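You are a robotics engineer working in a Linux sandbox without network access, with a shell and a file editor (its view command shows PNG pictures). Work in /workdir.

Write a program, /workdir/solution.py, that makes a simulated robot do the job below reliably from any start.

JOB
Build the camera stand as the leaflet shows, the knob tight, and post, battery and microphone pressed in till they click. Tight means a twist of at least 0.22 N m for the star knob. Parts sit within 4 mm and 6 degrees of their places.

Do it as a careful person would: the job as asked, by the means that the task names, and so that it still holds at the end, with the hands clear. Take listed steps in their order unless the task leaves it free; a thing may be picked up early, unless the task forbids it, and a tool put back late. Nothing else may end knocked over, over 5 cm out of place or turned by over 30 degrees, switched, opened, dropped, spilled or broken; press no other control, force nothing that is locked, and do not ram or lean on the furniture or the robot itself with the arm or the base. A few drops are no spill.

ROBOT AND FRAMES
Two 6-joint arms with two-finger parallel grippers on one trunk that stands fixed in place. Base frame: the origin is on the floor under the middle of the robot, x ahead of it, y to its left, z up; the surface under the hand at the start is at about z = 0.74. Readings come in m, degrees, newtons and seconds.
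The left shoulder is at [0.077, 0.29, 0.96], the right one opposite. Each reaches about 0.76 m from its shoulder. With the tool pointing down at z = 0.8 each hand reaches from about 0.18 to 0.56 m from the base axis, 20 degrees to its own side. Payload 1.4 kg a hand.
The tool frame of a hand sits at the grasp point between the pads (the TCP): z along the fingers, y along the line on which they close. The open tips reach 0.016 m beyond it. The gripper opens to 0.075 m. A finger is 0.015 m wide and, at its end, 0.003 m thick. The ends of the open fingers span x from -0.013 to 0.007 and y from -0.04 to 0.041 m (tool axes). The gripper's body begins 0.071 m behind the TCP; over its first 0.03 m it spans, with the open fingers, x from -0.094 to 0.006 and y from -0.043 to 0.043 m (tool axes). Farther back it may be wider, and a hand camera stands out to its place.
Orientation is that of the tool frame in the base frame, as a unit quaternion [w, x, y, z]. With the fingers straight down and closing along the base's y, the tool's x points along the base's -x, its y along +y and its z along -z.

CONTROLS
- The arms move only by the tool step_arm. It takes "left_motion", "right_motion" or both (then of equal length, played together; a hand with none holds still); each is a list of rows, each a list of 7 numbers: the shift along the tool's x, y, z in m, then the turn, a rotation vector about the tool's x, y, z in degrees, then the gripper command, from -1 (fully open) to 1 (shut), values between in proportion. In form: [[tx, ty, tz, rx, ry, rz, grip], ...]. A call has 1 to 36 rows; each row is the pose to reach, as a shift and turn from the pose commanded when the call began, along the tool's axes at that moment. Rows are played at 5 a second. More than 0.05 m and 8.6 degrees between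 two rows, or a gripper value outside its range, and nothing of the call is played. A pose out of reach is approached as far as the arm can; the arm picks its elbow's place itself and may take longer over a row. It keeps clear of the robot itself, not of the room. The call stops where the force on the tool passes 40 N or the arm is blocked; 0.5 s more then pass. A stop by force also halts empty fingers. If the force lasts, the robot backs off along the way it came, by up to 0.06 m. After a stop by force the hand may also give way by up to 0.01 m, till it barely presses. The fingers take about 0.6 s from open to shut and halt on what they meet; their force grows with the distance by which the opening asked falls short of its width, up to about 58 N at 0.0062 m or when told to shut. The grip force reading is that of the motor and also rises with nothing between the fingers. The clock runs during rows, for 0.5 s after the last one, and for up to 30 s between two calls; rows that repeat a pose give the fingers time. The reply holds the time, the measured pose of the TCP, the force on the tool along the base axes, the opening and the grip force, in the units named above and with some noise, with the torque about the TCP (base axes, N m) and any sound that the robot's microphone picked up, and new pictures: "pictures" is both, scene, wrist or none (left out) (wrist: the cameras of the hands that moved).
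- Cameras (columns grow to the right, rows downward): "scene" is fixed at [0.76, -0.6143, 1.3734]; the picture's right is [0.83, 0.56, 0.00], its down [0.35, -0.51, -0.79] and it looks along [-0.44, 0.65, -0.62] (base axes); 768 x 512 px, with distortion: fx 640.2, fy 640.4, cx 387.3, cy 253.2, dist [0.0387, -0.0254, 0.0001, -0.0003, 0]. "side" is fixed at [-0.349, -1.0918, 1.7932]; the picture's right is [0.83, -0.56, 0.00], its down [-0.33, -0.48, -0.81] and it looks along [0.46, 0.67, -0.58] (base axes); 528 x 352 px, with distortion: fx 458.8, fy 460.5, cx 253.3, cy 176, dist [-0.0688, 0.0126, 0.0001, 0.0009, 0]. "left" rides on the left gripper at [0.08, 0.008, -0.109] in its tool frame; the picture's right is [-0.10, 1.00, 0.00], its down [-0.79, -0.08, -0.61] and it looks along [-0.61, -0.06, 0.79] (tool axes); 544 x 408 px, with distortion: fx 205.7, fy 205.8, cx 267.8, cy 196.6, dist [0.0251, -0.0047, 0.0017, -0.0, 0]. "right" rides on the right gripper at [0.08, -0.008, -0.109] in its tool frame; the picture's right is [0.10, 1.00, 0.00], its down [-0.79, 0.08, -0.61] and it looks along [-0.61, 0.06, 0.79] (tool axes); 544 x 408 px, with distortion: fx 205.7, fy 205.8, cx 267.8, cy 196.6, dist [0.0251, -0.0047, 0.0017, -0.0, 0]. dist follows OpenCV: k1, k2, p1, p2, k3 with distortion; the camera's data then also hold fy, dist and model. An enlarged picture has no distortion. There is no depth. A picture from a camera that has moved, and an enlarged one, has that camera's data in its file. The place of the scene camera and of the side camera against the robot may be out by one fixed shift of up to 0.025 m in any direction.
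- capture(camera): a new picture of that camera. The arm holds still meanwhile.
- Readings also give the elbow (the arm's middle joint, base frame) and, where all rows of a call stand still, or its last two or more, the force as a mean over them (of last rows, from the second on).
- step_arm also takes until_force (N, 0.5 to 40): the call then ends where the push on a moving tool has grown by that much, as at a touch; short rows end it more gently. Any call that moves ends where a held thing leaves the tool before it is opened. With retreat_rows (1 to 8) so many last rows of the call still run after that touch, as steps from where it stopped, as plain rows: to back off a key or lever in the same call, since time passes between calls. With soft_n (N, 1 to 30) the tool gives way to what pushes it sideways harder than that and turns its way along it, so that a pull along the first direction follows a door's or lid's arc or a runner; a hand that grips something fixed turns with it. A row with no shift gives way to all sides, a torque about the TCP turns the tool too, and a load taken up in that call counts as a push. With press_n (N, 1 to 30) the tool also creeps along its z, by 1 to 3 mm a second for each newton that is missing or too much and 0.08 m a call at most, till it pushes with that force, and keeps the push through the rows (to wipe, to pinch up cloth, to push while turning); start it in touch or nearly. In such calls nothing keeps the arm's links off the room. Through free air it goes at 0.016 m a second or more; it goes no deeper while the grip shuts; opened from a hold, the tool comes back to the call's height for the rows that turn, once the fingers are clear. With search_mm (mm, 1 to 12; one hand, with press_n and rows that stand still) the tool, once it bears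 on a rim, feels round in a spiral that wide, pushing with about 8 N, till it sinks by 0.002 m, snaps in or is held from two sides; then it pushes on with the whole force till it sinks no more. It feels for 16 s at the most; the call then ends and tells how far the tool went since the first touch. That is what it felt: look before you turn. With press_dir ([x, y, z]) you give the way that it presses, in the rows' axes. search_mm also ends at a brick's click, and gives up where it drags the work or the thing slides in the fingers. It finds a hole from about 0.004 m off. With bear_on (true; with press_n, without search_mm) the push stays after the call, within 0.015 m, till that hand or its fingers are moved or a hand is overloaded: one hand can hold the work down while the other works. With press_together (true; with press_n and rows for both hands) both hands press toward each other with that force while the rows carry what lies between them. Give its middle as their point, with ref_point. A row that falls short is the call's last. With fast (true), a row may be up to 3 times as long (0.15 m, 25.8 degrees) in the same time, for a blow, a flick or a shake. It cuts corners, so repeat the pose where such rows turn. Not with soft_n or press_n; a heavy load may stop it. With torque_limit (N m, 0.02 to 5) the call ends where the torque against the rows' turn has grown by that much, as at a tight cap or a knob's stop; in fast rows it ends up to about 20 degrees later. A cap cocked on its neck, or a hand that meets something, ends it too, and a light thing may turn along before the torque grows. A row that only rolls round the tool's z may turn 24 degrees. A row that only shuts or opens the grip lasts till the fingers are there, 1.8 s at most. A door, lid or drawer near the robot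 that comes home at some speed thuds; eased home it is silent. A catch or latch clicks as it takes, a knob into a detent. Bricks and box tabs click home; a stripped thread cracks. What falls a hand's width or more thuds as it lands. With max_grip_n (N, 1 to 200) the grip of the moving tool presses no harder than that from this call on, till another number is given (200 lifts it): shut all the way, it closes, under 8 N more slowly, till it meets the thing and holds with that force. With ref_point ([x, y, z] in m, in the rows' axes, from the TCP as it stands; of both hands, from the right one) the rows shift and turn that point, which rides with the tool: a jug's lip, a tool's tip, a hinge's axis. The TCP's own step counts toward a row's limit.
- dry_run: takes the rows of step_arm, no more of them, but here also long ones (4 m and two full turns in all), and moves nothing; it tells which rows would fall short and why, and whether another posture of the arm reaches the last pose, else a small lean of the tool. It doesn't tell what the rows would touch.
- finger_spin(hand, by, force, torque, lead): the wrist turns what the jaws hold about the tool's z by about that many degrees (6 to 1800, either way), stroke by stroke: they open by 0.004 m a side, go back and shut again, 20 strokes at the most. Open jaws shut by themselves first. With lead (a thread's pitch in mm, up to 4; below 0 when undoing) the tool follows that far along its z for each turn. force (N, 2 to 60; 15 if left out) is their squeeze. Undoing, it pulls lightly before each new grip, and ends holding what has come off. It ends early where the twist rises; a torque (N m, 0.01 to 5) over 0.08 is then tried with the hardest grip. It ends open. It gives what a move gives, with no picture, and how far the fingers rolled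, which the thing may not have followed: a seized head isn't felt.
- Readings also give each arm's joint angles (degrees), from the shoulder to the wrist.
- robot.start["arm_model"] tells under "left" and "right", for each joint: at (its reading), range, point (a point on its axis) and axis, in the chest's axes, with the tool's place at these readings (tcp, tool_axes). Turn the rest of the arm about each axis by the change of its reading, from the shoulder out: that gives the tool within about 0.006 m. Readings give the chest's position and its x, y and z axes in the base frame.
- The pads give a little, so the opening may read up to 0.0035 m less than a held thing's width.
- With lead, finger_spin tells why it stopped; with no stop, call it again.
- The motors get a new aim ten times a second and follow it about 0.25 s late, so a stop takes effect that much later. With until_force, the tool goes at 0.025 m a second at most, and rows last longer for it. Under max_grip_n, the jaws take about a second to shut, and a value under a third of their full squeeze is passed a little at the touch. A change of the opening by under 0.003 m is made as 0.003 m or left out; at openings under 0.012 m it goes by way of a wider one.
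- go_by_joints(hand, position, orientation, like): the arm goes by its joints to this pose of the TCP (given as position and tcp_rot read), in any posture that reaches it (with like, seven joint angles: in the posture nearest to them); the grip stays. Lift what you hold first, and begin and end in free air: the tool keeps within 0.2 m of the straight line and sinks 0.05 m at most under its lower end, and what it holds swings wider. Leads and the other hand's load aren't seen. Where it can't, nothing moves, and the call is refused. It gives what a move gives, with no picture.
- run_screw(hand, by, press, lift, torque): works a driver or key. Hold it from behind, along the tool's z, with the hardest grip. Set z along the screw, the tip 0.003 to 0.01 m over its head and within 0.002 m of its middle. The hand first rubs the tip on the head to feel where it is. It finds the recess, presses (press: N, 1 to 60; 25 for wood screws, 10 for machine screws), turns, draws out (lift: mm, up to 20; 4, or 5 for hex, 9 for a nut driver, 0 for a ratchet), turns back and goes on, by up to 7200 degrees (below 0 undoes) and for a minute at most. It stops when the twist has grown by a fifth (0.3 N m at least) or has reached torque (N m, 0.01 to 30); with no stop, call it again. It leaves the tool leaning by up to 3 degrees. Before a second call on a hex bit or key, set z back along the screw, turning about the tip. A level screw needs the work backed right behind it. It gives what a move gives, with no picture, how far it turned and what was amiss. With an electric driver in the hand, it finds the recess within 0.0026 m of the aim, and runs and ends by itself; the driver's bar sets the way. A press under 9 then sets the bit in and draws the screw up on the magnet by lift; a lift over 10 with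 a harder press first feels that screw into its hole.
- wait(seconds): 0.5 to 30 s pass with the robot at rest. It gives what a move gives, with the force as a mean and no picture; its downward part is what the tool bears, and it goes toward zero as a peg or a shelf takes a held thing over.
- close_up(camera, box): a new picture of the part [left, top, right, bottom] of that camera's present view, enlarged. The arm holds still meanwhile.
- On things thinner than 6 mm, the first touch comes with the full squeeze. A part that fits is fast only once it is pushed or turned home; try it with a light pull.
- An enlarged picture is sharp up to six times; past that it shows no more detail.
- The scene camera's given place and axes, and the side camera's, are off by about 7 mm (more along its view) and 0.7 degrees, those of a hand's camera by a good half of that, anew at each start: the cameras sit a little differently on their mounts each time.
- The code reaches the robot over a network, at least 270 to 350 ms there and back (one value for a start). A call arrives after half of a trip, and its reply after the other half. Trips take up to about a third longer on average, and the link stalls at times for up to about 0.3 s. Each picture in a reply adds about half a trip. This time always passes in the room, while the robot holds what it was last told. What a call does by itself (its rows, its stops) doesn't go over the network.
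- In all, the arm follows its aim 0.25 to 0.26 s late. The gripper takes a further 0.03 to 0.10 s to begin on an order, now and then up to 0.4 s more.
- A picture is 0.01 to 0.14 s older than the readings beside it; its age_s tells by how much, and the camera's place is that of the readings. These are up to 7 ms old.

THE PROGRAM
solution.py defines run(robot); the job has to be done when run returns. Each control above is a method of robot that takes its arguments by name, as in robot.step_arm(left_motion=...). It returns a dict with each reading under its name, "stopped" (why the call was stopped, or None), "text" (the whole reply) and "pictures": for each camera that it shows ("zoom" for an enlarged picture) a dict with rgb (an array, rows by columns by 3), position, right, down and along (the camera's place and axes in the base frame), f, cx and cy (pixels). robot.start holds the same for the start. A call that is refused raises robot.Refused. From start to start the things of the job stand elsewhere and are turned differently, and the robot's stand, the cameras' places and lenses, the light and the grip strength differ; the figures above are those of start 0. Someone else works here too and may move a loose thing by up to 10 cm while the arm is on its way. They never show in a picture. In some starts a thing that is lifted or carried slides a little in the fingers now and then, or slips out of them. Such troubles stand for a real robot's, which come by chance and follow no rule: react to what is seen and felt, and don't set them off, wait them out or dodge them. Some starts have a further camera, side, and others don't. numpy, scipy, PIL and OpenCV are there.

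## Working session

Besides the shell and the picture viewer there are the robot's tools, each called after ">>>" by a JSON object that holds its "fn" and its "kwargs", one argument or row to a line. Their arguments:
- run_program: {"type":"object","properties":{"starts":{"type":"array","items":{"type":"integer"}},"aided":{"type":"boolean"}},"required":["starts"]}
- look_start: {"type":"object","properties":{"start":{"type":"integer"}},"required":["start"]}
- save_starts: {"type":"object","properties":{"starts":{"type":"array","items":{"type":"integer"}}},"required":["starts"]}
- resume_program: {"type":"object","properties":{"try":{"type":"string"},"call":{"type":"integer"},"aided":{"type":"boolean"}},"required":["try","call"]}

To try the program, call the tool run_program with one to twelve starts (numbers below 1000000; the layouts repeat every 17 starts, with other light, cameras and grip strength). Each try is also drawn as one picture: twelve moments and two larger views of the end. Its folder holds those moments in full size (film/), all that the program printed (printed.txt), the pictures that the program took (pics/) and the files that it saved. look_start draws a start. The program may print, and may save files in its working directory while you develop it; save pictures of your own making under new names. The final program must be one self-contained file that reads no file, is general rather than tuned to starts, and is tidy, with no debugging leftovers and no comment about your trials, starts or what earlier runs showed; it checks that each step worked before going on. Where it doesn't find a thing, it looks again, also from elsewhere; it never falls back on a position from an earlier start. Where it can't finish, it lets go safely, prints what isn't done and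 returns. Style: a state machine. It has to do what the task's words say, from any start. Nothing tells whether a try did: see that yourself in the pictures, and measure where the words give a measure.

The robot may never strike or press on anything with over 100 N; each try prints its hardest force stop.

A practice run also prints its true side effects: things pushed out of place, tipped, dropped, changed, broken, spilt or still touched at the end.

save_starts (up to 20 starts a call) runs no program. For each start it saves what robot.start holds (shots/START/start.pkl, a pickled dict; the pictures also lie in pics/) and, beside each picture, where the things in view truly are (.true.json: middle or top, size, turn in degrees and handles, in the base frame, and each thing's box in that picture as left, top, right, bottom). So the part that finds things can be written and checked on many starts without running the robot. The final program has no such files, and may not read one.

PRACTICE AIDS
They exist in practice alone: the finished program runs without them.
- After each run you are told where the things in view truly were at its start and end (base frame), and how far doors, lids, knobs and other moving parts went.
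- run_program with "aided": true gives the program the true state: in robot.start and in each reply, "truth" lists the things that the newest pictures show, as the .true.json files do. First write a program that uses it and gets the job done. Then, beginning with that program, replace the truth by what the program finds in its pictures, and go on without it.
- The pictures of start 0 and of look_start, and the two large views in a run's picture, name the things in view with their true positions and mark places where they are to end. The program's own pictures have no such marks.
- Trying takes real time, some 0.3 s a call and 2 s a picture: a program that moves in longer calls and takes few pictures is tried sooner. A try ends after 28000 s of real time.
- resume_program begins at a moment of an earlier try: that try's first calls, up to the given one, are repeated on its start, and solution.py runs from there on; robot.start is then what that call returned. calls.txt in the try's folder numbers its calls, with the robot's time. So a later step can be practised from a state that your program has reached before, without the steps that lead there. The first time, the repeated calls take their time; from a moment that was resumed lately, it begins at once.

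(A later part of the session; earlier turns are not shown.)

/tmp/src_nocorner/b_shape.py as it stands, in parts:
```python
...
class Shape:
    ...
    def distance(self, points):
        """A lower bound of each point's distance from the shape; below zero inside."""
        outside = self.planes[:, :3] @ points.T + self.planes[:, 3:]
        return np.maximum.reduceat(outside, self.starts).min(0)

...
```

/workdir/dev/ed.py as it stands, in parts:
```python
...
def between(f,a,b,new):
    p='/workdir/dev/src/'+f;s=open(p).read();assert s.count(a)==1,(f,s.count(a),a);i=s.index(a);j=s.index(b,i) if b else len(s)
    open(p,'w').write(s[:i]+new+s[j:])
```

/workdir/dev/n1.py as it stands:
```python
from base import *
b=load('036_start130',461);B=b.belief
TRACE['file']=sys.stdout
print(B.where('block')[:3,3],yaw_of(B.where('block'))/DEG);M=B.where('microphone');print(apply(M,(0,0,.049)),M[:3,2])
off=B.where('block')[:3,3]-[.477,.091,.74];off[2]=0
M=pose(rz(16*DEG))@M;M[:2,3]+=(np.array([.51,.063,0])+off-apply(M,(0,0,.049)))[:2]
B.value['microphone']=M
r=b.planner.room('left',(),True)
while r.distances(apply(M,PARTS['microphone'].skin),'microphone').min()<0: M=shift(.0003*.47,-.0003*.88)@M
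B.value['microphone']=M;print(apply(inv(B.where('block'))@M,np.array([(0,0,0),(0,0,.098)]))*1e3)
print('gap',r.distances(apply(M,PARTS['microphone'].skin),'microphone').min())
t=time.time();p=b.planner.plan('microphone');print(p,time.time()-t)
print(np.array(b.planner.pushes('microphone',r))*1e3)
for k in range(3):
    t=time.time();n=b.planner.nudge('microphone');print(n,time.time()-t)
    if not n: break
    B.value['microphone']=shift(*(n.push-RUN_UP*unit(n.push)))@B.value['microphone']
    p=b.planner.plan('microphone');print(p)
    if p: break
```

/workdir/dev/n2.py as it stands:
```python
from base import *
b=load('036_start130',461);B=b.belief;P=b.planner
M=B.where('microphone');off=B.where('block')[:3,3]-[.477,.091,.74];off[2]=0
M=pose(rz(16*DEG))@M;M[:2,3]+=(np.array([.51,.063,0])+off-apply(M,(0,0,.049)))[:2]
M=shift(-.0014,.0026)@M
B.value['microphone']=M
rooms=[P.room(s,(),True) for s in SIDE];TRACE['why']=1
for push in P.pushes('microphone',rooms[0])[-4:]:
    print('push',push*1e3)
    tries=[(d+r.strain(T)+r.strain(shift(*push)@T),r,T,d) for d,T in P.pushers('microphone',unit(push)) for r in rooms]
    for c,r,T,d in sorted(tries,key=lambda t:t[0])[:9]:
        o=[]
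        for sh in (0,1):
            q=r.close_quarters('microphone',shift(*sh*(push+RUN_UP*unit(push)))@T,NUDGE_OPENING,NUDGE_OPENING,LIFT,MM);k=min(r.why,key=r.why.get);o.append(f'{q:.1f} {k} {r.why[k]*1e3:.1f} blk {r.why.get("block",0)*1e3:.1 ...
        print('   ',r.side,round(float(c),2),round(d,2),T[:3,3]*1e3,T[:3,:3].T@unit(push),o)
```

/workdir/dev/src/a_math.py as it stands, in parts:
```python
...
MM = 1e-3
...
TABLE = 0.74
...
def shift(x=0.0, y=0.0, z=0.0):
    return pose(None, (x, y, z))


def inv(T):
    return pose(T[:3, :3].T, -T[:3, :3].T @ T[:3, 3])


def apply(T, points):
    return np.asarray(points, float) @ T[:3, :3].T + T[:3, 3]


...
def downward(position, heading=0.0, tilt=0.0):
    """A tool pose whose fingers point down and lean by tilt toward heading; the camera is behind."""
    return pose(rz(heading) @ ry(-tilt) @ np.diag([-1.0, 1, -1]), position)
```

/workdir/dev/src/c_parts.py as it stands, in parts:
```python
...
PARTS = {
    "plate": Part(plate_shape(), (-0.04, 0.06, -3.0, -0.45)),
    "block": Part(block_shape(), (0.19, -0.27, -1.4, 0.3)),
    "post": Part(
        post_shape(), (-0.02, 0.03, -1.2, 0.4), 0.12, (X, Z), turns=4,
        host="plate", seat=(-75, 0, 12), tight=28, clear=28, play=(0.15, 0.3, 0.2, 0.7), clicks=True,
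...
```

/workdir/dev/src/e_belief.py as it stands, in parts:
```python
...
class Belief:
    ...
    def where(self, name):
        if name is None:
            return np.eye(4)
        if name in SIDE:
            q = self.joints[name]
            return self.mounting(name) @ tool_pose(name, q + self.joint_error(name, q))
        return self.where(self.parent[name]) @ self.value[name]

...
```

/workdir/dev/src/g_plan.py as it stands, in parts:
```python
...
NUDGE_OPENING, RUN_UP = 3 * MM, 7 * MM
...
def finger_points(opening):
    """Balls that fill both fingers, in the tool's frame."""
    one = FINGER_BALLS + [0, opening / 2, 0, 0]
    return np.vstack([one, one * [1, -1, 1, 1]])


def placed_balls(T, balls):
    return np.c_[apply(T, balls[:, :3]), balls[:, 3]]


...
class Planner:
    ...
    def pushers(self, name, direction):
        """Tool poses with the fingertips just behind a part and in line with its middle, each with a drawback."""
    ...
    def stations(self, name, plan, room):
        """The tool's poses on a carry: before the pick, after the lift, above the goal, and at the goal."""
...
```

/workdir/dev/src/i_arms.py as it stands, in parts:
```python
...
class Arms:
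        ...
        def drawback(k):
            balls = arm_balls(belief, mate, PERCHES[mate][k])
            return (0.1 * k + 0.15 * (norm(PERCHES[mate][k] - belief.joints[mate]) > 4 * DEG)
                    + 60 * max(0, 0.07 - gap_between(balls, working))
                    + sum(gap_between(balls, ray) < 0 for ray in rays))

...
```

```bash
cd /workdir/dev; cat src/i_arms.py; cat src/h_hands.py
```

```text
# ---------------------------------------------------- travelling and searching

class Arms:
    """Takes the arms from place to place, round the things that the belief knows of."""

    # The kinds of way, in the order in which they are tried: ease, effort, pace, and whether inland.
    EMPTY = ((1.0, 60, 0.9, False),)
    LOADED = ((1.0, 60, 0.6, True), (0.7, 100, 0.45, True), (1.0, 60, 0.6, False))
    NARROW = ((TIGHT, 120, 0.3, False), (TIGHT, 500, 0.3, False))

    def __init__(self, hands, planner):
        self.hands, self.planner, self.belief = hands, planner, hands.belief

    def held(self, side):
        return next((name for name in PARTS if name in self.belief and self.belief.parent[name] == side), None)

    def travel(self, side, goal, make_room=True):
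        """Goes to a posture by a roomy way, else slowly by a tight one. A load stays over the table if it can."""
        name, start = self.held(side), self.belief.joints[side]
        load = name and apply(self.belief.value[name], PARTS[name].skin)
        for ease, effort, pace, inland in (self.LOADED if name else self.EMPTY) + self.NARROW:
            room = self.planner.room(side)
            path = room.route(start, goal, self.hands.openings[side], load, ease, effort, inland)
            trace("route", side, ease, effort, path and len(path), inland, why_ends(room, self.hands.openings[side], load) if path is None else "")  #dev
            if path:
                return self.hands.move(side, path, pace)
            if effort == 120 and make_room:
                self.perch(other(side), -1)
        raise Mishap("no free way")

    def perch(self, side, which=0):
        if norm(PERCHES[side][which] - self.belief.joints[side]) > 4 * DEG:
            self.travel(side, PERCHES[side][which], False)

    def park(self):
        """Perches the empty hands, first the one that is farther out."""
        for side in sorted(SIDE, key=lambda s: -route_length(s, PERCHES[s][0], self.belief.joints[s])):
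            if not self.held(side):
                with suppress(Mishap, self.hands.robot.Refused):
                    self.perch(side)

    def make_way(self, side, tools, watched):
        """Perches the other arm clear of these tool poses, and of the scene camera's view of some points."""
        belief, mate = self.belief, other(side)
        postures = [q for q in self.planner.room(side).joints(np.array(tools)) if joint_room(q) > 0]
        postures += [(a + b) / 2 for a, b in zip(postures, postures[1:])] + [belief.joints[side]]
        working = np.vstack([arm_balls(belief, side, q)[::2] for q in postures])
        eye = belief.where("scene")[:3, 3]
        rays = [np.c_[p + np.linspace(0.05, 0.8, 25)[:, None] * (eye - p), np.full(25, 0.02)] for p in watched]

        def drawback(k):
            balls = arm_balls(belief, mate, PERCHES[mate][k])
            return (0.1 * k + 0.15 * (norm(PERCHES[mate][k] - belief.joints[mate]) > 4 * DEG)
                    + 60 * max(0, 0.07 - gap_between(balls, working))
                    + sum(gap_between(balls, ray) < 0 for ray in rays))

        which = min(range(len(PERCHES[mate])), key=drawback)
        if norm(PERCHES[mate][which] - belief.joints[mate]) > 4 * DEG:
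            self.travel(mate, PERCHES[mate][which])

    def open_to(self, side, opening):
        """Sets the opening of an empty hand, at a place where its fingers have room for that."""
        if self.planner.room(side).gaps(self.belief.joints[side], opening)[0] < 3 * MM:
            self.perch(side)
        self.hands.set_opening(side, opening)

    def back_off(self, side):
        """Draws an empty hand back along its fingers."""
        here = self.belief.where(side)
        self.hands.line(side, self.planner.room(side).way_out(here, self.hands.openings[side]), 0.4)


class Finder:
    """Seeks parts whose place is not known, with all cameras and from more and more places."""

    LOOKOUTS = [np.array([x, y, TABLE]) for x, y in ((0.45, 0), (0.3, 0.2), (0.3, -0.2), (0.55, 0.22), (0.55, -0.22))]

    def __init__(self, sight, arms):
        self.sight, self.arms, self.belief, self.planner = sight, arms, sight.belief, arms.planner

    def views(self, cameras):
        return {camera: self.sight.overview(camera) for camera in cameras}

    def gather(self, views, names, fallen=False, near=None, strict=False):
        """Seeks these parts in the pictures."""
        sight = self.sight
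        for name, camera in product(names, ("scene", "left", "right", "side")):
            if camera not in views or name in self.belief:
                continue
            if name == "post" and (("block" in self.belief and self.find_post(camera)) or not fallen):
                continue
            laid_out = name not in self.belief.value
            if sight.seek(views[camera], name, fallen, near, strict):
                self.planner.ground.note_parts([sight.corners(name)], laid_out)
                for view in views.values() if name in ("plate", "block") else ():
                    sight.follow(view, name)

    def find_post(self, camera):
        """Seeks the post in its block, whose two ends look much alike."""
        belief, sight = self.belief, self.sight
        for _ in range(2):
            belief.put("post", "block", POST_IN_BLOCK, spread(1.5, 1.5, 1, 1.5, 1.5, 4))
            if sight.look(camera, ["post"], widen=0)["post"]:
                return True
            belief.forget("post")
            belief.relabel("block", pose(rz(np.pi)))
        return False

    def note_ground(self, views):
        for view in views.values():
            flat = Overhead(view, self.belief.where(view.frame), self.sight.blockers(view.frame))
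            self.planner.ground.bare |= flat.layer(0, TABLE_TINT)[0, flat.RIM:-flat.RIM, flat.RIM:-flat.RIM] > 0.6

    def survey(self, pictures):
        """Finds the kit, first from where the hands begin and then from their perches."""
        views = {camera: self.sight.develop(camera, picture, True) for camera, picture in pictures.items()}
        for side in SIDE:
            self.sight.calibrate(views[side])
        self.gather(views, list(PARTS), strict=True)
        self.note_ground(views)
        for side in SIDE:
            self.arms.hands.move(side, PERCHES[side][:1], 0.8)
        views = self.views(self.sight.frames)
        for side in SIDE:
            self.sight.calibrate(views[side])
        self.gather(views, list(PARTS))
        self.note_ground(views)

    def review(self):
        """Seeks the loose parts that no longer lie where they did."""
        view = self.sight.overview("scene")
        for name in self.sight.known():
            if (self.belief.parent[name] is None and self.sight.misses(view, name)
                    and self.sight.confirm(name, self.sight.frames) is False):
                trace("gone", name)  #dev
                self.belief.forget(name)
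                self.search(name)

    def lookouts(self, targets, normals=(Z,)):
        """Takes a free hand to where it sees each target in turn, from the side of each normal, and names the hand."""
        for turned, target, normal in product((0.0, 0.9, -0.9), targets, normals):
            for side in sorted(SIDE, key=lambda s: norm(shoulder(s) - target)):
                room = self.planner.room(side)
                q = next(room.viewpoints(target, self.arms.hands.openings[side], turned, normal), None)
                if q is not None and not self.arms.held(side):
                    self.arms.travel(side, q)
                    yield side
                    break

    def make_out(self, name):
        """Makes sure which way the marked face of a part looks: from where the cameras are, then from near by."""
        sight, T = self.sight, self.belief.where(name)
        normal = T[:3, :3] @ unit(np.cross(*PARTS[name].mark[1:]))
        cameras = (camera for group in (sight.frames, self.lookouts([sight.corners(name).mean(0)], (normal, -normal)))
                   for camera in group)
        while sight.marks[name] < SURE_MARK and (camera := next(cameras, None)):
            sight.read_mark(camera, name)
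        sight.marks[name] = SURE_MARK

    def search(self, name, fallen=False):
        """Seeks a part round its last known place, and then everywhere."""
        belief, wanted = self.belief, ["block"] * (name == "post") + [name]
        last = None
        if name in belief.value:
            last = np.r_[apply(belief.where(name), PARTS[name].shape.centre)[:2], TABLE]
        if name == "post" and "block" in belief and self.sight.confirm("block", self.sight.frames) is False:
            belief.forget("block")

        def found_by(cameras, widely=True):
            views = self.views(cameras)
            for any_pose, near in [(fallen, last)] * (last is not None) + [(False, None), (True, None)] * widely:
                if name not in belief:
                    self.gather(views, wanted, any_pose, near)
            return name in belief

        if last is not None and found_by(["scene"], False):
            return True
        self.arms.park()
        return found_by(self.sight.frames) or any(
            found_by([side]) for side in self.lookouts([last] * (last is not None) + self.LOOKOUTS))


# ------------------------------------------------------------------- hands

STIFFNESS = np.array([80.0, 80.0, 80.0, 10.0, 10.0, 10.0])
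FRICTION = np.radians([0.2, 0.55, 0.3, 0.4, 0.35, 0.35])
RELUCTANCE = np.array([0.65, 1.8, 1.0, 0.35, 0.5, 0.8])
ROW_SHIFT, ROW_TURN, MOST_LEAD = 0.044, 7.5 * DEG, 10 * DEG
FEELING_FORCE = 2.2


class Mishap(Exception):
    """A move that did not go as planned."""


class Stop(Mishap):
    """A move that the robot ended early."""


def read_joints(reply, side):
    """The joint readings, made finer by the reading of the tool's position."""
    q = np.radians(np.delete(reply[side + "_joint angles"], 2))
    J = jacobian(side, q)[:3]
    miss = reply[side + "_position"] - tool_pose(side, q)[:3, 3]
    return q + J.T @ np.linalg.solve(J @ J.T + 0.02 * np.eye(3), miss)


def timed(side, path, pace):
    """A path's postures at each row, at a share of the full speed and easing in and out."""
    fine = [path[0]]
    for q in path[1:]:
        count = int(route_length(side, fine[-1], q) / 0.012) + 1
        fine += list(fine[-1] + (q - fine[-1]) * np.arange(1, count + 1)[:, None] / count)
    tools = [tool_pose(side, q) for q in fine]
    way = np.cumsum([0] + [max(norm(B[:3, 3] - A[:3, 3]) / ROW_SHIFT, angle_of(inv(A) @ B) / ROW_TURN, 1e-6)
                           for A, B in zip(tools, tools[1:])]) / pace
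    count = int(np.ceil(way[-1])) + 2
    speeds = np.minimum(np.minimum(np.arange(count) + 1, count - np.arange(count)) / 3, 1)
    marks = np.cumsum(speeds) / speeds.sum() * way[-1]
    return np.array([np.interp(marks, way, joint) for joint in np.transpose(fine)]).T


def dying_sway(side, q, count):
    """Rows of a sway of each joint by more than its friction, in the directions that move the tool least."""
    sways = FRICTION * list(product([1], *[(1, -1)] * 5))
    quiet = sways[np.argmin(np.linalg.norm(sways @ jacobian(side, q)[:3].T * [1, 1, 1.5], axis=1))]
    sizes = np.r_[np.full(count - 11, 2.8), np.linspace(2.8, 0.8, 10), 0]
    return (sizes * (-1) ** np.arange(count))[:, None] * quiet


class Hands:
    """Moves the soft arms. An arm's aim leads its joints by friction, by its load and by the push that is wanted."""

    def __init__(self, robot, belief):
        self.robot, self.belief, self.sounds = robot, belief, ""
        self.openings, self.forces, self.torques, self.aims, self.leans = {}, {}, {}, {}, {}
        self.grips, self.masses, self.widths = (dict.fromkeys(SIDE, value) for value in (-1.0, 0.0, 0.0))
        for side in SIDE:
            self.aims[side], self.leans[side] = read_joints(robot.start, side), np.zeros(6)
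            belief.add_arm(side, self.aims[side])
        self.note(robot.start)

    def note(self, reply):
        TRACE["t"] = reply["time_s"]  #dev
        TRACE["truth"] = reply.get("truth")  #dev
        TRACE["reply"] = reply  #dev
        self.sounds += "".join(line for line in reply["text"].splitlines() if line.startswith("heard"))
        for side in SIDE:
            self.belief.note_joints(side, read_joints(reply, side))
            self.openings[side] = reply[side + "_grip_width"]
            self.forces[side] = np.array(reply.get(side + "_mean force", reply[side + "_ft_force"]))
            self.torques[side] = np.array(reply[side + "_ft_torque"])

    def pause(self):
        reply = self.robot.wait(seconds=0.6)
        self.note(reply)
        return reply

    def reset_aim(self, side):
        """A stop leaves the aim at a pose that is not told; a move by joints to the present pose makes it known."""
        reply = self.pause()
        self.aims[side] = self.belief.joints[side]
        position, orientation, like = ([float(v) for v in reply[side + key]]
                                       for key in ("_position", "_tcp_rot", "_joint angles"))
        with suppress(self.robot.Refused):
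            self.note(self.robot.go_by_joints(hand=side, position=position, orientation=orientation, like=like))

    def play(self, side, postures, **options):
        """Aims at these postures, one a row."""
        postures = list(postures)
        while postures:
            back, rows = inv(tool_pose(side, self.aims[side])), []
            for q in postures[:36]:
                step = untwist(back @ tool_pose(side, q))
                if norm(step[3:]) > 150 * DEG:
                    break
                rows.append([*step[:3].tolist(), *np.degrees(step[3:]).tolist(), self.grips[side]])
            before = self.belief.joints[side]  #dev
            reply = self.robot.step_arm(**{side + "_motion": rows}, pictures="none", **options)
            self.note(reply)
            self.aims[side], postures = postures[len(rows) - 1], postures[len(rows):]
            trace_move(self, side, before, len(rows), reply)  #dev
            if reply["stopped"] or "out of reach" in reply["text"]:
                self.reset_aim(side)
                raise Stop(reply["stopped"] or "out of reach")
            if self.has_lost(side):
                raise Mishap("the part slipped out")

    def has_lost(self, side):
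        return self.openings[side] < self.widths[side] / 2

    def heard(self, *sounds):
        return any(sound in self.sounds for sound in sounds)

    def push_lead(self, side, q, force, point=None):
        """How far the aim has to lead the joints to push with this force, at the tool or at another point."""
        lever = np.zeros(3) if point is None else point - self.belief.where(side)[:3, 3]
        return jacobian(side, q).T @ np.r_[force, np.cross(lever, force)] / STIFFNESS

    def steady_lead(self, side, q):
        return self.leans[side] + self.push_lead(side, q, 9.81 * self.masses[side] * Z)

    def move(self, side, path, pace=1.0, rock=False, force=np.zeros(3), **options):
        """Takes the joints through these postures, easing in and out; pace is a share of the full speed.

        Friction is made up for by a lead in the way that each joint goes, or more finely (rock) by a sway
        of the aim that dies away at the end.
        """
        start = self.belief.joints[side]
        postures = timed(side, [start] + list(path), pace)
        if rock:
            postures = np.vstack([postures, postures[[-1] * 11]])
            leads = dying_sway(side, postures[-1], len(postures))
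        else:
            leads = [np.zeros(6)]
            for change in np.diff(np.vstack([start, postures]), axis=0):
                leads.append(np.clip(leads[-1] + RELUCTANCE * change, -FRICTION, FRICTION))
            leads = leads[1:]
        aims = [q + lead + self.steady_lead(side, q) + self.push_lead(side, q, force)
                for q, lead in zip(postures, leads)]
        self.play(side, self.bridge(side, aims[0]) + aims + aims[-1:] * (1 if rock else 2), **options)

    def bridge(self, side, q, pace=0.9):
        """Rows that lead from the present aim to just before this one."""
        aim = self.aims[side]
        D = inv(tool_pose(side, aim)) @ tool_pose(side, q)
        count = int(max(norm(D[:3, 3]) / ROW_SHIFT, angle_of(D) / ROW_TURN) / pace) + 1
        return [aim + (q - aim) * k / count for k in range(1, count)]

    def joints(self, side, T):
        """The readings at which the tool truly has this pose."""
        q = joints_for(side, inv(self.belief.mounting(side)) @ T)
        q = q - self.belief.joint_error(side, q)
        if joint_room(q) <= min(0, joint_room(self.belief.joints[side]) - DEG / 2):
            raise Mishap("out of reach")
        return q

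    def line(self, side, T, pace=0.25, **options):
        """Takes the tool straight to this pose."""
        here = self.belief.where(side)
        count = int(norm(T[:3, 3] - here[:3, 3]) / 0.01 + angle_of(inv(here) @ T) / (5 * DEG)) + 1
        self.move(side, [self.joints(side, blend(here, T, k / count)) for k in range(1, count + 1)], pace, **options)

    def settle(self, side, T, pace=0.15):
        """Comes finely to a pose in free air. What then remains is a steady error, and is partly learnt."""
        self.line(side, T, pace, rock=True)
        error = self.joints(side, T) - self.belief.joints[side]
        if np.abs(error).max() < DEG:
            self.leans[side] += 0.25 * error

    def feel(self, side, T, point, least, most):
        """At the tool pose T, leans lightly on a point of the held part and draws it round in a level spiral."""
        q = self.joints(side, T)
        J = jacobian(side, q)
        J = J[:3] + np.cross(J[3:].T, point - self.belief.where(side)[:3, 3]).T
        easiest = (J / STIFFNESS).T @ np.linalg.inv(J / STIFFNESS @ J.T)
        radii = np.r_[0, least / 2, np.linspace(least, most, 22), most * np.array([0.7, 0.4, 0.2]), np.zeros(6)]
        sways = dying_sway(side, q, len(radii))
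        aim = q + self.steady_lead(side, q) + self.push_lead(side, q, -FEELING_FORCE * Z, point)
        self.play(side, self.bridge(side, aim, 0.1) + [aim + easiest @ (radius * rz(k * np.pi / 4)[:, 0]) + sway
                                                       for k, (radius, sway) in enumerate(zip(radii, sways))])

    def relax(self, side):
        """Takes all push off what the hand touches."""
        q = self.belief.joints[side]
        aim = q + self.steady_lead(side, q)
        self.play(side, self.bridge(side, aim, 0.3) + [aim] * 2)

    def press(self, side, point, force):
        """One stroke that leans down on a point of the held part with up to this force, and eases off again."""
        q = self.belief.joints[side]
        rest, lead = q + self.steady_lead(side, q), self.push_lead(side, q, -Z, point)
        force = min(force, MOST_LEAD / np.abs(lead[:3]).max())
        rise = list(np.linspace(2, force, int(force / 2.5)))
        forces = rise + [force] * 3 + rise[::-1] + [2]
        aims = [np.clip(rest + f * lead, JOINT_LOW + DEG, JOINT_HIGH - DEG) for f in forces]
        self.play(side, self.bridge(side, aims[0], 0.5) + aims)

    def set_opening(self, side, opening):
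        """Opens or shuts the fingers on the spot; an opening of 0 grips."""
        self.grips[side] = float(np.clip(1 - 2 * opening / FULL_OPENING, -1, 1))
        self.masses[side] = self.widths[side] = 0.0
        with suppress(Stop):
            self.play(side, [self.aims[side]] * 2)
```

```bash
cd /workdir/dev; time python3 n2.py; grep -n "FINGER_BALLS\|HAND_BALLS =" src/*.py | head; sed -n '/^FINGER_BALLS/,+8p' src/c_parts.py; grep -n -A14 '"microphone"' src/c_parts.py | head -60; grep -v -E "fit |mv " ../runs/038_start147/calls.txt | sed -n '470,510p' | cut -c1-160
```

```text
push [-22.43 -33.12   0.  ]
    left 0.79 0.61 [542.61 112.38 759.85] [-0. -1.  0.] ['inf block -7.8 blk -7.8', 'inf block 0.1 blk 0.1']
    left 1.06 0.63 [545.44 112.62 759.85] [ 0.97 -0.   -0.26] ['inf block -6.4 blk -6.4', '0.5 lamp 9.8 blk 12.2']
    left 1.2 0.49 [539.91 114.21 759.76] [-0. -1.  0.] ['inf block -9.8 blk -9.8', 'inf block -3.5 blk -3.5']
    left 1.24 0.88 [551.52 121.59 758.9 ] [-1. -0.  0.] ['inf block -6.0 blk -6.0', 'inf block -0.2 blk -0.2']
    left 1.25 0.44 [545.21 112.28 758.9 ] [ 1. -0.  0.] ['inf block -4.8 blk -4.8', 'inf block -0.2 blk -0.2']
    left 1.49 0.61 [549.05 117.94 759.85] [-0.97 -0.    0.26] ['inf slope -6.9 blk -6.0', 'inf block 0.1 blk 0.1']
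    left 1.84 1.63 [544.51 114.03 759.85] [ 0.68 -0.71 -0.18] ['inf block -6.4 blk -6.4', 'inf block 0.1 blk 0.1']
    left 1.9 1.61 [547.39 118.28 759.85] [-0.68 -0.71  0.18] ['inf block 0.1 blk 0.1', 'inf block -0.6 blk -0.6']
    left 1.94 0.36 [538.44 115.2  758.61] [-0. -1.  0.] ['inf block -12.2 blk -12.2', 'inf block -7.2 blk -7.2']
push [49.1   9.45  0.  ]
    left 0.64 0.38 [451.22  67.73 759.85] [ 0.  1. -0.] ['inf block -16.1 blk -16.1', 'inf block -6.3 blk -6.3']
    left 0.67 0.44 [451.52  66.17 758.9 ] [0. 1. 0.] ['inf block -16.2 blk -16.2', 'inf block -1.7 blk -1.7']
    left 0.84 0.61 [453.39  65.9  759.85] [-0.97  0.    0.26] ['inf block -15.9 blk -15.9', 'inf block -3.2 blk -3.2']
    left 1.07 0.27 [454.54  71.69 759.76] [ 0.  1. -0.] ['inf block -15.4 blk -15.4', 'inf block -8.5 blk -8.5']
    left 1.19 0.64 [452.99  65.82 758.9 ] [-1.  0.  0.] ['inf block -16.2 blk -16.2', 'inf block -2.3 blk -2.3']
    right 1.22 0.49 [454.13  66.04 759.76] [-0.87  0.    0.5 ] ['inf block -15.1 blk -15.1', 'inf block -3.8 blk -3.8']
    left 1.25 0.49 [454.13  66.04 759.76] [-0.87  0.    0.5 ] ['inf block -15.1 blk -15.1', 'inf block -3.8 blk -3.8']
    left 1.47 1.24 [457.18  66.18 758.9 ] [-0.71 -0.71  0.  ] ['inf block -15.4 blk -15.4', 'inf block -4.1 blk -4.1']
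    left 1.54 1.24 [457.88  67.21 758.9 ] [0.71 0.71 0.  ] ['inf block -15.8 blk -15.8', 'inf block -1.4 blk -1.4']
push [-45.36 -39.28   0.  ]
    left 0.72 0.51 [553.53 108.76 759.85] [-0. -1.  0.] ['inf block -0.7 blk -0.7', 'inf block 1.4 blk 1.4']
    left 1.11 0.63 [556.33 108.25 759.85] [ 0.97 -0.   -0.26] ['inf block 0.1 blk 0.1', '0.1 block 13.4 blk 13.4']
    left 1.12 0.4 [551.4  111.22 759.76] [-0. -1.  0.] ['inf block -2.4 blk -2.4', 'inf block -2.4 blk -2.4']
    left 1.67 0.8 [556.89 108.74 759.76] [ 0.87 -0.   -0.5 ] ['inf block -2.4 blk -2.4', '0.3 block 14.7 blk 14.7']
    left 1.82 1.63 [554.28 108.55 759.85] [ 0.68 -0.71 -0.18] ['inf block -1.6 blk -1.6', 'inf block 0.4 blk 0.4']
    left 2.04 0.45 [550.24 112.56 758.61] [-0. -1.  0.] ['inf block -7.2 blk -7.2', 'inf block -7.2 blk -7.2']
    left 2.05 1.44 [557.96 109.08 758.9 ] [0.71 0.71 0.  ] ['inf block 1.7 blk 1.7', 'inf block -3.6 blk -3.6']
    left 2.24 1.61 [558.16 111.91 759.85] [-0.68 -0.71  0.18] ['0.3 block 12.9 blk 12.9', 'inf block 0.1 blk 0.1']
    left 2.3 1.59 [552.55 110.09 759.76] [ 0.61 -0.71 -0.35] ['inf block -4.8 blk -4.8', 'inf block -2.4 blk -2.4']
push [53.98 26.2   0.  ]
    left 0.5 0.28 [451.25  46.97 759.85] [ 0.  1. -0.] ['inf block -1.9 blk -1.9', 'inf block -1.1 blk -1.1']
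    left 0.66 0.38 [448.42  43.14 759.85] [-0.97  0.    0.26] ['inf block -0.3 blk -0.3', 'inf block 0.1 blk 0.1']
    left 0.78 0.44 [448.06  42.96 758.9 ] [-1.  0.  0.] ['inf block -0.1 blk -0.1', 'inf block 0.3 blk 0.3']
    right 0.98 0.27 [445.49  41.71 759.76] [-0.87  0.    0.5 ] ['inf block -1.3 blk -1.3', 'inf block -2.0 blk -2.0']
    left 1.05 0.31 [449.83  49.9  759.76] [ 0.  1. -0.] ['inf block -6.3 blk -6.3', 'inf block -7.2 blk -7.2']
    left 1.09 0.27 [445.49  41.71 759.76] [-0.87  0.    0.5 ] ['inf block -1.3 blk -1.3', 'inf block -2.0 blk -2.0']
    left 1.35 1.17 [448.32  44.83 759.85] [-0.68  0.71  0.18] ['inf block -3.1 blk -3.1', 'inf block -2.5 blk -2.5']
    left 1.44 1.24 [448.82  43.82 758.9 ] [0.71 0.71 0.  ] ['inf block -1.0 blk -1.0', 'inf block 0.3 blk 0.3']
    left 1.58 1.24 [448.41  42.64 758.9 ] [-0.71 -0.71  0.  ] ['inf block -5.3 blk -5.3', 'inf block -5.2 blk -5.2']
src/c_parts.py:274:FINGER_BALLS = finger_balls()
src/c_parts.py:275:HAND_BALLS = np.array([(x, y, -85, 16) for x in (-80, -55, -30, -8) for y in (-32, 0, 32)]
src/g_plan.py:23:    one = FINGER_BALLS + [0, opening / 2, 0, 0]
FINGER_BALLS = finger_balls()
HAND_BALLS = np.array([(x, y, -85, 16) for x in (-80, -55, -30, -8) for y in (-32, 0, 32)]
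                      + [(x, y, z, 6) for x, z in ((-89, -58), (-75, -58), (-89, -76), (-45, -76), (1, -76))
                         for y in (-40, -20, 0, 20, 40)]
                      + [(-44, 0, z, 32) for z in (-112, -140, -168, -195)] + [(-82, 0, -112, 20)]
                      + [(x, 0, -113, 10) for x in (5, 25, 45, 62)] + [(87, y, -117, 17) for y in (-9, 9)]) * MM
213:    "microphone": Part(
214-        microphone_shape(), (-0.02, 0.04, -3.0, -0.45), 0.03, ((1, 0, 0.075),), turns=24,
215-        host="plate", seat=(78, 50, 13.5), tight=18, clear=18, play=(0.3, 1, 1, 90), clicks=True,
216-        grips=[((0, 0, 40), Y, 16, 0), ((0, 0, 48), Y, 16, 0.1), ((0, 0, 78), Y, 25, 0.6)],
217-        accent=([(0, 0, 4), (0, 0, 8), (0, 0, 12), (0, 0, 15)], (0.22, -0.57, -1.9, 0.6))),
218-}
219-TABLE_TINT = (0.0, 0.0, -0.75, 1.5)
220:STEPS = ["post", "lamp", "spacer", "arm", "knob", "camera", "battery", "microphone"]
221-POST_IN_BLOCK, PLATE_TOP = shift(0, 32.5 * MM, 8 * MM), 12 * MM
222-
223-
224-# ------------------------------------------------------- the robot's own shape
225-
226-FULL_OPENING = 0.075
227-# A finger's sections: z, back and front x, thickness at the back and at the front.
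228-FINGER = [(15, -6, 7, 2.5, 2.7), (0, -17.3, 7, 3, 5.5), (-12, -25, 7, 3, 7.6), (-48, -56, 7.2, 4, 22.5),
229-          (-69, -94, 7.2, 6, 27)]
230-
231-
232-def add_finger(s, sign, gap):
233-    def at(x, y, z):
234-        return x, sign * (y + gap), z
470 978.3 s wait
471 979.4 s go_by_joints
472 980.7 s wait
473 982.1 s step_arm
474 984.4 s step_arm
475 984.7 s capture
476 987.4 s close_up
477 988.0 s close_up
478 992.0 s step_arm
479 992.3 s capture
480 992.9 s capture
481 993.6 s capture
482 994.2 s capture
483 996.7 s close_up
484 997.4 s close_up
485 1000.3 s close_up
486 1001.0 s close_up
487 1002.9 s close_up
488 1003.6 s close_up
489 1005.5 s close_up
490 1006.9 s close_up
491 1008.6 s close_up
492 1009.2 s close_up
493 1009.8 s close_up
494 1010.4 s capture
495 1021.8 s step_arm
496 1025.7 s step_arm
497 1026.0 s capture
498 1027.1 s close_up
499 1027.8 s close_up
500 1029.5 s wait
501 1031.3 s step_arm
502 1031.7 s capture
503 1047.8 s wait
504 1049.6 s step_arm
505 1050.0 s capture
506 1050.7 s capture
507 1055.3 s step_arm
508 1055.6 s capture
509 1056.2 s capture
510 1056.8 s capture
real	0m2.534s
user	0m2.398s
sys	0m0.159s
```

```bash
cd /workdir/dev; cat ed.py; cat src/_dev.py | cut -c1-220; sed -n '/^class Part/,/^def /p' src/c_parts.py | head -70; sed -n '/^PARTS = /,/^}/p' src/c_parts.py
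```

```text
def sub(f,*pairs):
    p='/workdir/dev/src/'+f;s=open(p).read()
    for a,b in zip(pairs[::2],pairs[1::2]):
        assert s.count(a)==1,(f,s.count(a),a[:80]);s=s.replace(a,b)
    open(p,'w').write(s)
def between(f,a,b,new):
    p='/workdir/dev/src/'+f;s=open(p).read();assert s.count(a)==1,(f,s.count(a),a);i=s.index(a);j=s.index(b,i) if b else len(s)
    open(p,'w').write(s[:i]+new+s[j:])
import os
TRACE={'file':None,'n':0,'pics':False,'t':0}
def trace(*a):
    import numpy as np
    np.set_printoptions(precision=2,suppress=True,linewidth=200)
    if TRACE['file']: print('%.0f'%TRACE['t'],*a,file=TRACE['file'],flush=True)
def trace_fit(sight,view,name,match,fit,expected,good,slack):
    if not TRACE['file']: return
    if not hasattr(view,'id'): TRACE['n']+=1;view.id=TRACE['n'];view.im=np.ascontiguousarray((255*(view.rgb/255.)**0.7).astype(np.uint8));view.k=0
    if fit is None: trace('  fit',view.id,view.camera,name,'none');return
    c=PARTS[name].shape.middle;E=sight.belief.where(view.frame)[:3,:3]
    d=E@(apply(fit.pose,c)-apply(expected,c));r=E@rotvec(fit.pose@inv(expected))
    trace('  fit',view.id,view.camera,name,'OK ' if good else 'BAD','s%.2f n%d seen%.2f sur%.1f tint%.2f c%.2f'%(fit.score,fit.count,fit.share_seen,fit.surprise,match.tint_share(fit.pose),match.shows_accent(fit.pose)),(d
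    if TRACE['pics']:
        for p in match.samples(fit.pose,400)[1]: cv2.circle(view.im,tuple(np.round(p*16).astype(int)),12,(0,255,0) if good else (255,0,0),-1,cv2.LINE_AA,4)
        view.k+=1;cv2.putText(view.im,f'{view.id} {view.camera} {name} {fit.score:.2f}',(4,14*view.k),0,.45,(255,255,0),1,cv2.LINE_AA)
        os.makedirs('ov',exist_ok=True);cv2.imwrite(f'ov/{view.id:03d}.jpg',view.im[:,:,::-1])
MOVES=[]
def trace_move(hands,side,before,n,reply):
    q=hands.belief.joints[side];aim=hands.aims[side]
    MOVES.append((TRACE['t'],side,before,q,aim,n,hands.masses[side],hands.leans[side].copy(),TRACE.get('state'),None,reply['stopped']))
    extra=[l for l in reply['text'].split('\n') if not l.startswith(('left_','right_','chest','time_s','stops so far','hardest')) and 'joints allow' not in l and l.strip()]
    if TRACE.get('moves') or extra: trace('    mv',side[0],n,(hands.belief.where(side)[:3,3]*1e3).round(1),'lead',np.degrees(aim-q),'F',hands.forces[side].round(1),'w%.1f'%(hands.openings[side]*1e3),*extra)
TRUE={'plate':('stand plate',(0,0,20)),'post':('square post',(0,0,90)),'block':('post block',(0,0,17)),'spacer':('square spacer',(0,0,14)),'lamp':('ring lamp',(70,0,10)),'arm':('camera arm',(64,0,10)),'camera':('video ca
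def trace_truth(belief):
    trace('belief',*[f'{n} {(apply(belief.where(n),np.array(TRUE[n][1])*MM)*1e3).round().tolist()} {yaw_of(belief.where(n))/DEG:.0f}' if n in belief else n+' MISSING' for n in PARTS])
import pickle
class Counter:
    def __init__(s,robot): s.r=robot;s.n=0;s.start=robot.start;s.Refused=robot.Refused
    def __getattr__(s,k):
        f=getattr(s.r,k)
        def g(**kw):
            s.n+=1;return f(**kw)
        return g
class Pk(pickle.Pickler):
    def persistent_id(s,o):
        if isinstance(o,type) and o.__module__==Counter.__module__: return o.__name__
        if isinstance(o,Counter): return 'ROBOT'
class Un(pickle.Unpickler):
    def persistent_load(s,k): return TRACE['robot'] if k=='ROBOT' else globals()[k]
def trace_state(b,state):
    TRACE['state']=state.__name__;trace('==',state.__name__,b.name,'call',b.robot.n)
    if state.__name__ in ('choose','align','tighten','press','turn','recover','search','carry','finish'):
        g,l=b.planner.grasps,b.sight.lenses;b.planner.grasps={}
        import copy
        b.sight.lenses={}
        for k,v in l.items():
            v=b.sight.lenses[k]=copy.copy(v);v.rgb=v.images=v.colours=None
        os.makedirs('st',exist_ok=True)
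        with open(f'st/{b.robot.n}.pkl','wb') as f: Pk(f).dump((b,state.__name__,TRACE['n'],b.robot.n))
        b.planner.grasps,b.sight.lenses=g,l
def dev_run(robot,pics=True,moves=False,resume=None,state=None):
    import time,traceback,resource
    TRACE.update(file=open('log.txt','w'),pics=pics,moves=moves,robot=Counter(robot));t=time.time()
    try:
        if resume:
            b,name,TRACE['n'],TRACE['robot'].n=Un(open(resume,'rb')).load();fix_old(b);TRACE['resume']=getattr(b,state or name);b.run()
        else: real_run(TRACE['robot'])
    except Exception: trace(traceback.format_exc());print('EXCEPTION',traceback.format_exc()[-300:])
    trace('cpu %.0f real %.0f rss %.0f'%(time.process_time(),time.time()-t,resource.getrusage(0).ru_maxrss/1e3));pickle.dump(MOVES,open('moves.pkl','wb'))
def why_ends(rm,op,load=None):
    if not TRACE['file']: return
    TRACE['why']=1;o=[f'k={rm.last_route[1]}']
    for T,a,t in rm.last_route[0]:
        rm.gaps(rm.joints(T),op,load);k=sorted(rm.why,key=rm.why.get)[:2];o.append(f'{(T[:3,3]*1e3).round()} '+' '.join(f'{x} {rm.why[x]*1e3:.0f}' for x in k))
    TRACE['why']=0;return ' '.join(o)
def fix_old(b):
    if not hasattr(b.planner,'failed'): b.planner.failed=[]
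    if not hasattr(b,'hitches'): b.hitches=0
class Part:
    """A thing of the kit. Lengths are given in mm and kept in m.

    tint: red over green and blue over green, then the least and most brightness, as logarithms against the table.
    ups: which of its directions point up when it rests on the table; the first is how it is laid out.
    turns, flips: its shape looks the same after 1/turns of a turn about z, and (flips) upside down.
    grips: (place, line of closing, width, drawback); a drawback of 3 or more serves only to fetch the part.
    host, seat: what it is mounted on, and where. It meets its close fit `tight` above the seat, and is free
    of the host `clear` above it. play: how it may sit in its seat (sideways, in height, leaning, turned).
    mark: (middle, half width, half height) of a face with print or a display.
    accent: some points of another colour, and its tint.
    """

    def __init__(self, shape, tint, mass=0.0, ups=(Z,), turns=1, flips=False, grips=(), host=None, seat=(0, 0, 0),
                 tight=0.0, clear=0.0, play=(0.3, 0.4, 1.5, 1.0), clicks=False, mark=None, accent=None):
        self.shape, self.tint, self.mass, self.host, self.clicks = shape, tint, mass, host, clicks
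        self.stands_out = np.hypot(*tint[:2]) > 0.2 or tint[3] < -0.3
        self.seat, self.tight, self.clear = shift(*np.array(seat) * MM), tight * MM, clear * MM
        self.play = spread(play[0], play[0], play[1], play[2], play[2], play[3])
        self.mark = None if mark is None else np.array(mark, float) * MM
        self.accent = accent and (np.array(accent[0]) * MM, accent[1])
        self.turns = [pose(rz(2 * np.pi * k / turns)) for k in range(turns)]
        self.flip = shift(*shape.middle) @ pose(rx(np.pi)) @ shift(*-shape.middle)
        self.likenesses = self.turns + [self.flip @ S for S in self.turns] * flips
        self.goals = [S for S in self.likenesses if mark is None or norm(apply(S, self.mark[0]) - self.mark[0]) < MM]
        self.grips = [(np.array(at) * MM, np.array(line, float), width * MM, cost) for at, line, width, cost in grips]
        self.rests = [self.resting(up) for up in ups]
        self.stops = self.rests + [self.rests[0] @ self.flip] * (flips and mark is not None)
        self.skin = self.surface_points()

    def resting(self, up):
        """Its pose on a table at height 0 with this direction up, and its centre of mass over the origin."""
        R = Rotation.align_vectors([Z, X], [unit(up), np.cross(Y + 0.01 * Z, up)], [1, 1e-6])[0].as_matrix()
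        T = pose(R, -R @ self.shape.centre)
        return shift(z=-apply(T, self.shape.corners)[:, 2].min()) @ T

    def laid(self, rest, T):
        """A resting pose, turned and shifted on its floor to be nearest to the pose T."""
        rest = pose(rz(yaw_of(T @ inv(rest)))) @ rest
        rest[:2, 3] += (apply(T, self.shape.centre) - apply(rest, self.shape.centre))[:2]
        return rest

    def dropped(self, T, floor):
        """Where it rests if it falls straight down from the pose T."""
        rest = max((rest @ S for rest in self.rests for S in self.likenesses), key=lambda S: S[2, :3] @ T[2, :3])
        return self.laid(shift(z=floor) @ rest, T)

    def tumbled(self, T):
        """The resting poses on the same spot as T that differ from it by quarter turns, and may look much like it."""
        place = np.r_[apply(T, self.shape.centre)[:2], apply(T, self.shape.corners)[:, 2].min()]
        level_axis = T[:3, np.argmin(np.abs(T[2, :3]))]
        return [pose(rz(np.arctan2(level_axis[1], level_axis[0]) + turn), place) @ rest
                for rest in self.rests for turn in np.arange(0, self.period(rest) - 0.01, np.pi / 2)]

    def period(self, rest):
        """The turn about the upright after which it looks the same in this resting pose."""
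        return 2 * np.pi / (len(self.turns) if abs(rest[2, 2]) > 0.9 else 1)

    def surface_points(self):
        """Points on its edges and through its body, some 7 mm apart."""
        low, high = self.shape.corners.min(0), self.shape.corners.max(0)
        grid = np.stack(np.meshgrid(*[np.arange(a + 3 * MM, b, 9 * MM) for a, b in zip(low, high)]), -1).reshape(-1, 3)
        points = np.vstack([self.shape.corners, self.shape.point, grid[self.shape.distance(grid) < 0]])
        return points[np.unique(np.floor(points / (7 * MM)), axis=0, return_index=True)[1]]


BAR_GRIPS = [((0, 0, 11), Y, 30, 0), ((0, 0, 15), Y, 30, 0.2), ((29, 0, 6), Y, 16, 0.4), ((50, 0, 6), Y, 16, 1.0),
             ((0, 0, 17), X, 30, 1.0), ((0, 0, 19), X, 30, 1.3)]
RING_GRIPS = [(110 * X + 36 * rz(a)[:, 0] + 6 * Z, rz(a)[:, 0], 18, 3) for a in np.arange(-6, 7) * np.pi / 8]
TRAY_GRIPS = [((110, 0, 10), Y, 56, 3), ((110, 0, 15), X, 66, 4)]
PARTS = {
    "plate": Part(plate_shape(), (-0.04, 0.06, -3.0, -0.45)),
    "block": Part(block_shape(), (0.19, -0.27, -1.4, 0.3)),
    "post": Part(
        post_shape(), (-0.02, 0.03, -1.2, 0.4), 0.12, (X, Z), turns=4,
        host="plate", seat=(-75, 0, 12), tight=28, clear=28, play=(0.15, 0.3, 0.2, 0.7), clicks=True,
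        grips=[((0, 0, 125), Y, 16, 0), ((0, 0, 150), Y, 16, 0.3), ((0, 0, 80), Y, 24, 0.2)]),
    "lamp": Part(
        lamp_shape(), (-0.01, 0.02, -0.4, 1.0), 0.06, (Z, (-0.06, 0, -1)),
        host="post", seat=(0, 0, 100), tight=66, clear=80,
        grips=BAR_GRIPS + RING_GRIPS),
    "spacer": Part(
        spacer_shape(), (0.17, -0.85, -1.8, 0.3), 0.02, (Z, X), turns=4, flips=True,
        host="post", seat=(0, 0, 120), tight=46, clear=60,
        grips=[((0, 0, 14), Y, 28, 0), ((0, 0, 19), Y, 28, 0.15)]),
    "arm": Part(
        arm_shape(), (-0.25, 0.35, -2.5, -0.3), 0.05, (Z, (-0.02, 0, -1), (0.14, 1, 0), (0.14, -1, 0)),
        host="post", seat=(0, 0, 148), tight=18, clear=32,
        grips=BAR_GRIPS + TRAY_GRIPS),
    "knob": Part(
        knob_shape(), (0.82, -0.04, -2.0, 0.0), 0.02, (Z, (0, 1, 0.43), (0, 1, -0.12), -Z), turns=6,
        host="post", seat=(0, 0, 168), tight=12, clear=12, play=(0.3, 8, 0.7, 90),
        grips=[((0, 0, 20), Y, 38.5, 0), ((0, 0, 20), X, 40, 3), ((0, 0, 6), X, 23, 3)]),
    "camera": Part(
        camera_shape(), (-0.03, 0.07, -2.2, 0.1), 0.12, (Z, X, Y, -Z), turns=2,
        host="arm", seat=(110.5, 0, -19), tight=15, clear=37, play=(0.7, 0.6, 0.7, 1.3),
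        grips=[((0, 0, 55), Y, 46, 0), ((0, 0, 55), X, 56, 0.1)],
        mark=((0, -23, 47.5), (23, 0, 0), (0, 0, 21))),
    "battery": Part(
        battery_shape(), (-0.38, -0.16, -1.9, 0.0), 0.05, (Z, X, Y), turns=2, flips=True,
        host="camera", seat=(0, 0, 73), tight=7, clear=7, clicks=True,
        grips=[((0, 0, z), *across, (z - 13) / 15) for z in (13, 15.5, 18) for across in ((Y, 32), (X, 42))]
        + [((14, 0, 14.5), Y, 32, 0.9), ((0, 10, 14.5), X, 42, 0.9)],
        mark=((0, 0, 20), (17, 0, 0), (0, 12, 0))),
    "microphone": Part(
        microphone_shape(), (-0.02, 0.04, -3.0, -0.45), 0.03, ((1, 0, 0.075),), turns=24,
        host="plate", seat=(78, 50, 13.5), tight=18, clear=18, play=(0.3, 1, 1, 90), clicks=True,
        grips=[((0, 0, 40), Y, 16, 0), ((0, 0, 48), Y, 16, 0.1), ((0, 0, 78), Y, 25, 0.6)],
        accent=([(0, 0, 4), (0, 0, 8), (0, 0, 12), (0, 0, 15)], (0.22, -0.57, -1.9, 0.6))),
}
```

```bash
cd /workdir/dev; nproc; cat > /tmp/e1.py <<'EOF'
from ed import *
between('g_plan.py','    def pushers(self','    def stations(','''    def pushers(self, name, direction):
        """Tool poses with the fingertips just behind a part, about in line with its middle; each with a drawback."""
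        shape, here = PARTS[name].shape, self.belief.where(name)
        floor = max(TABLE, apply(here, shape.corners)[:, 2].min())
        backs = np.arange(2 * shape.radius + 0.03, 0, -2 * MM)[:, None] * direction
        for turn, tilt in product(np.arange(8) * np.pi / 4, np.radians([0, 15, 30, 45])):
            T = downward(apply(here, shape.centre), np.arctan2(direction[1], direction[0]) + turn, tilt)
            balls = placed_balls(T, finger_points(NUDGE_OPENING))
            heights = balls[:, 2] - (balls[:, 2] - balls[:, 3]).min()
            middle = np.r_[(T[:3, 3] - balls[heights < 8 * MM, :3].mean(0))[:2],
                           floor + 3 * MM + (heights - balls[:, 2])[0]]
            for aside in np.array([0, -3, 3, -6, 6]) * MM:
                for step in middle + aside * np.cross(Z, direction) - backs:
                    gaps = shape.distance(apply(inv(here), balls[:, :3] + step)) - balls[:, 3]
                    if gaps.min() < RUN_UP:
                        yield 40 * heights[gaps.argmin()] + abs(np.sin(2 * turn)) + 100 * abs(aside), shift(*step) @ T
                        break

''')
EOF
PYTHONPATH=. python3 /tmp/e1.py; time python3 n1.py 2>&1 | cut -c1-220; grep -n "def downward" -A8 src/a_math.py; grep -n "def distance" -A16 src/b_shape.py
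```

```text
2
[0.47 0.1  0.74] -61.827722775300096
[0.54 0.07 0.75] [0.98 0.17 0.08]
[[ 38.31 -32.95   7.07]
 [ 42.2   64.69  14.42]]
gap 0.003065587310593719
0 plan microphone 0 False None
0 improvised microphone 0
None 20.921425104141235
[[  3.78 -19.64   0.  ]
 [  8.73 -17.99   0.  ]
 [ 13.09 -15.12   0.  ]
 [ 16.56 -11.22   0.  ]
 [ -1.43 -19.95   0.  ]
 [ 18.9   -6.55   0.  ]
 [ -6.55 -18.9    0.  ]
 [ 29.92  -2.15   0.  ]
 [-16.82 -24.84   0.  ]
 [ 39.28   7.56   0.  ]
 [-37.8  -32.73   0.  ]
 [ 53.98  26.2    0.  ]]
0 nudge microphone left push [60.28 29.25  0.  ] from [449.33  36.96 759.85] cost 1.0 lead [-0.97 -0.    0.26]
<base.Nudge object at 0x7f9834ab6f90> 6.358203887939453
0   carry True k=0 [584. 105. 773.] block 8 table 14 [340.  14. 774.] table 14 lamp 44
0 plan microphone 0 False ('left', 6.27, 0.025, [7.0, 0.0, 74.0], 'skew', 0, 'tilt', 27, [0.34, 0.09])
<base.Plan object at 0x7f9834a51810>
179:def downward(position, heading=0.0, tilt=0.0):
180-    """A tool pose whose fingers point down and lean by tilt toward heading; the camera is behind."""
181-    return pose(rz(heading) @ ry(-tilt) @ np.diag([-1.0, 1, -1]), position)
113:    def distance(self, points):
114-        """A lower bound of each point's distance from the shape; below zero inside."""
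115-        outside = self.planes[:, :3] @ points.T + self.planes[:, 3:]
116-        return np.maximum.reduceat(outside, self.starts).min(0)
117-
118-    def contour(self, eye):
119-        """The edge points as seen from the eye, their directions, which are outlines, and which are in sight.
120-
121-        Along an outline the shape is always on the same hand.
122-        """
123-        view = unit(eye - self.core)
124-        front1, front2 = (view * self.n1).sum(1) > 0, (view * self.n2).sum(1) > 0
125-        side = unit(np.cross(self.along, view))
126-        slant = (view * self.along).sum(1)
127-        is_limb = self.limb != 0
128-        is_outline = (front1 != front2) | is_limb
129-        out = np.where(is_outline[:, None], side * np.sign((side * self.ridge).sum(1))[:, None], self.ridge)
real	0m30.192s
user	0m30.689s
sys	0m0.174s
```

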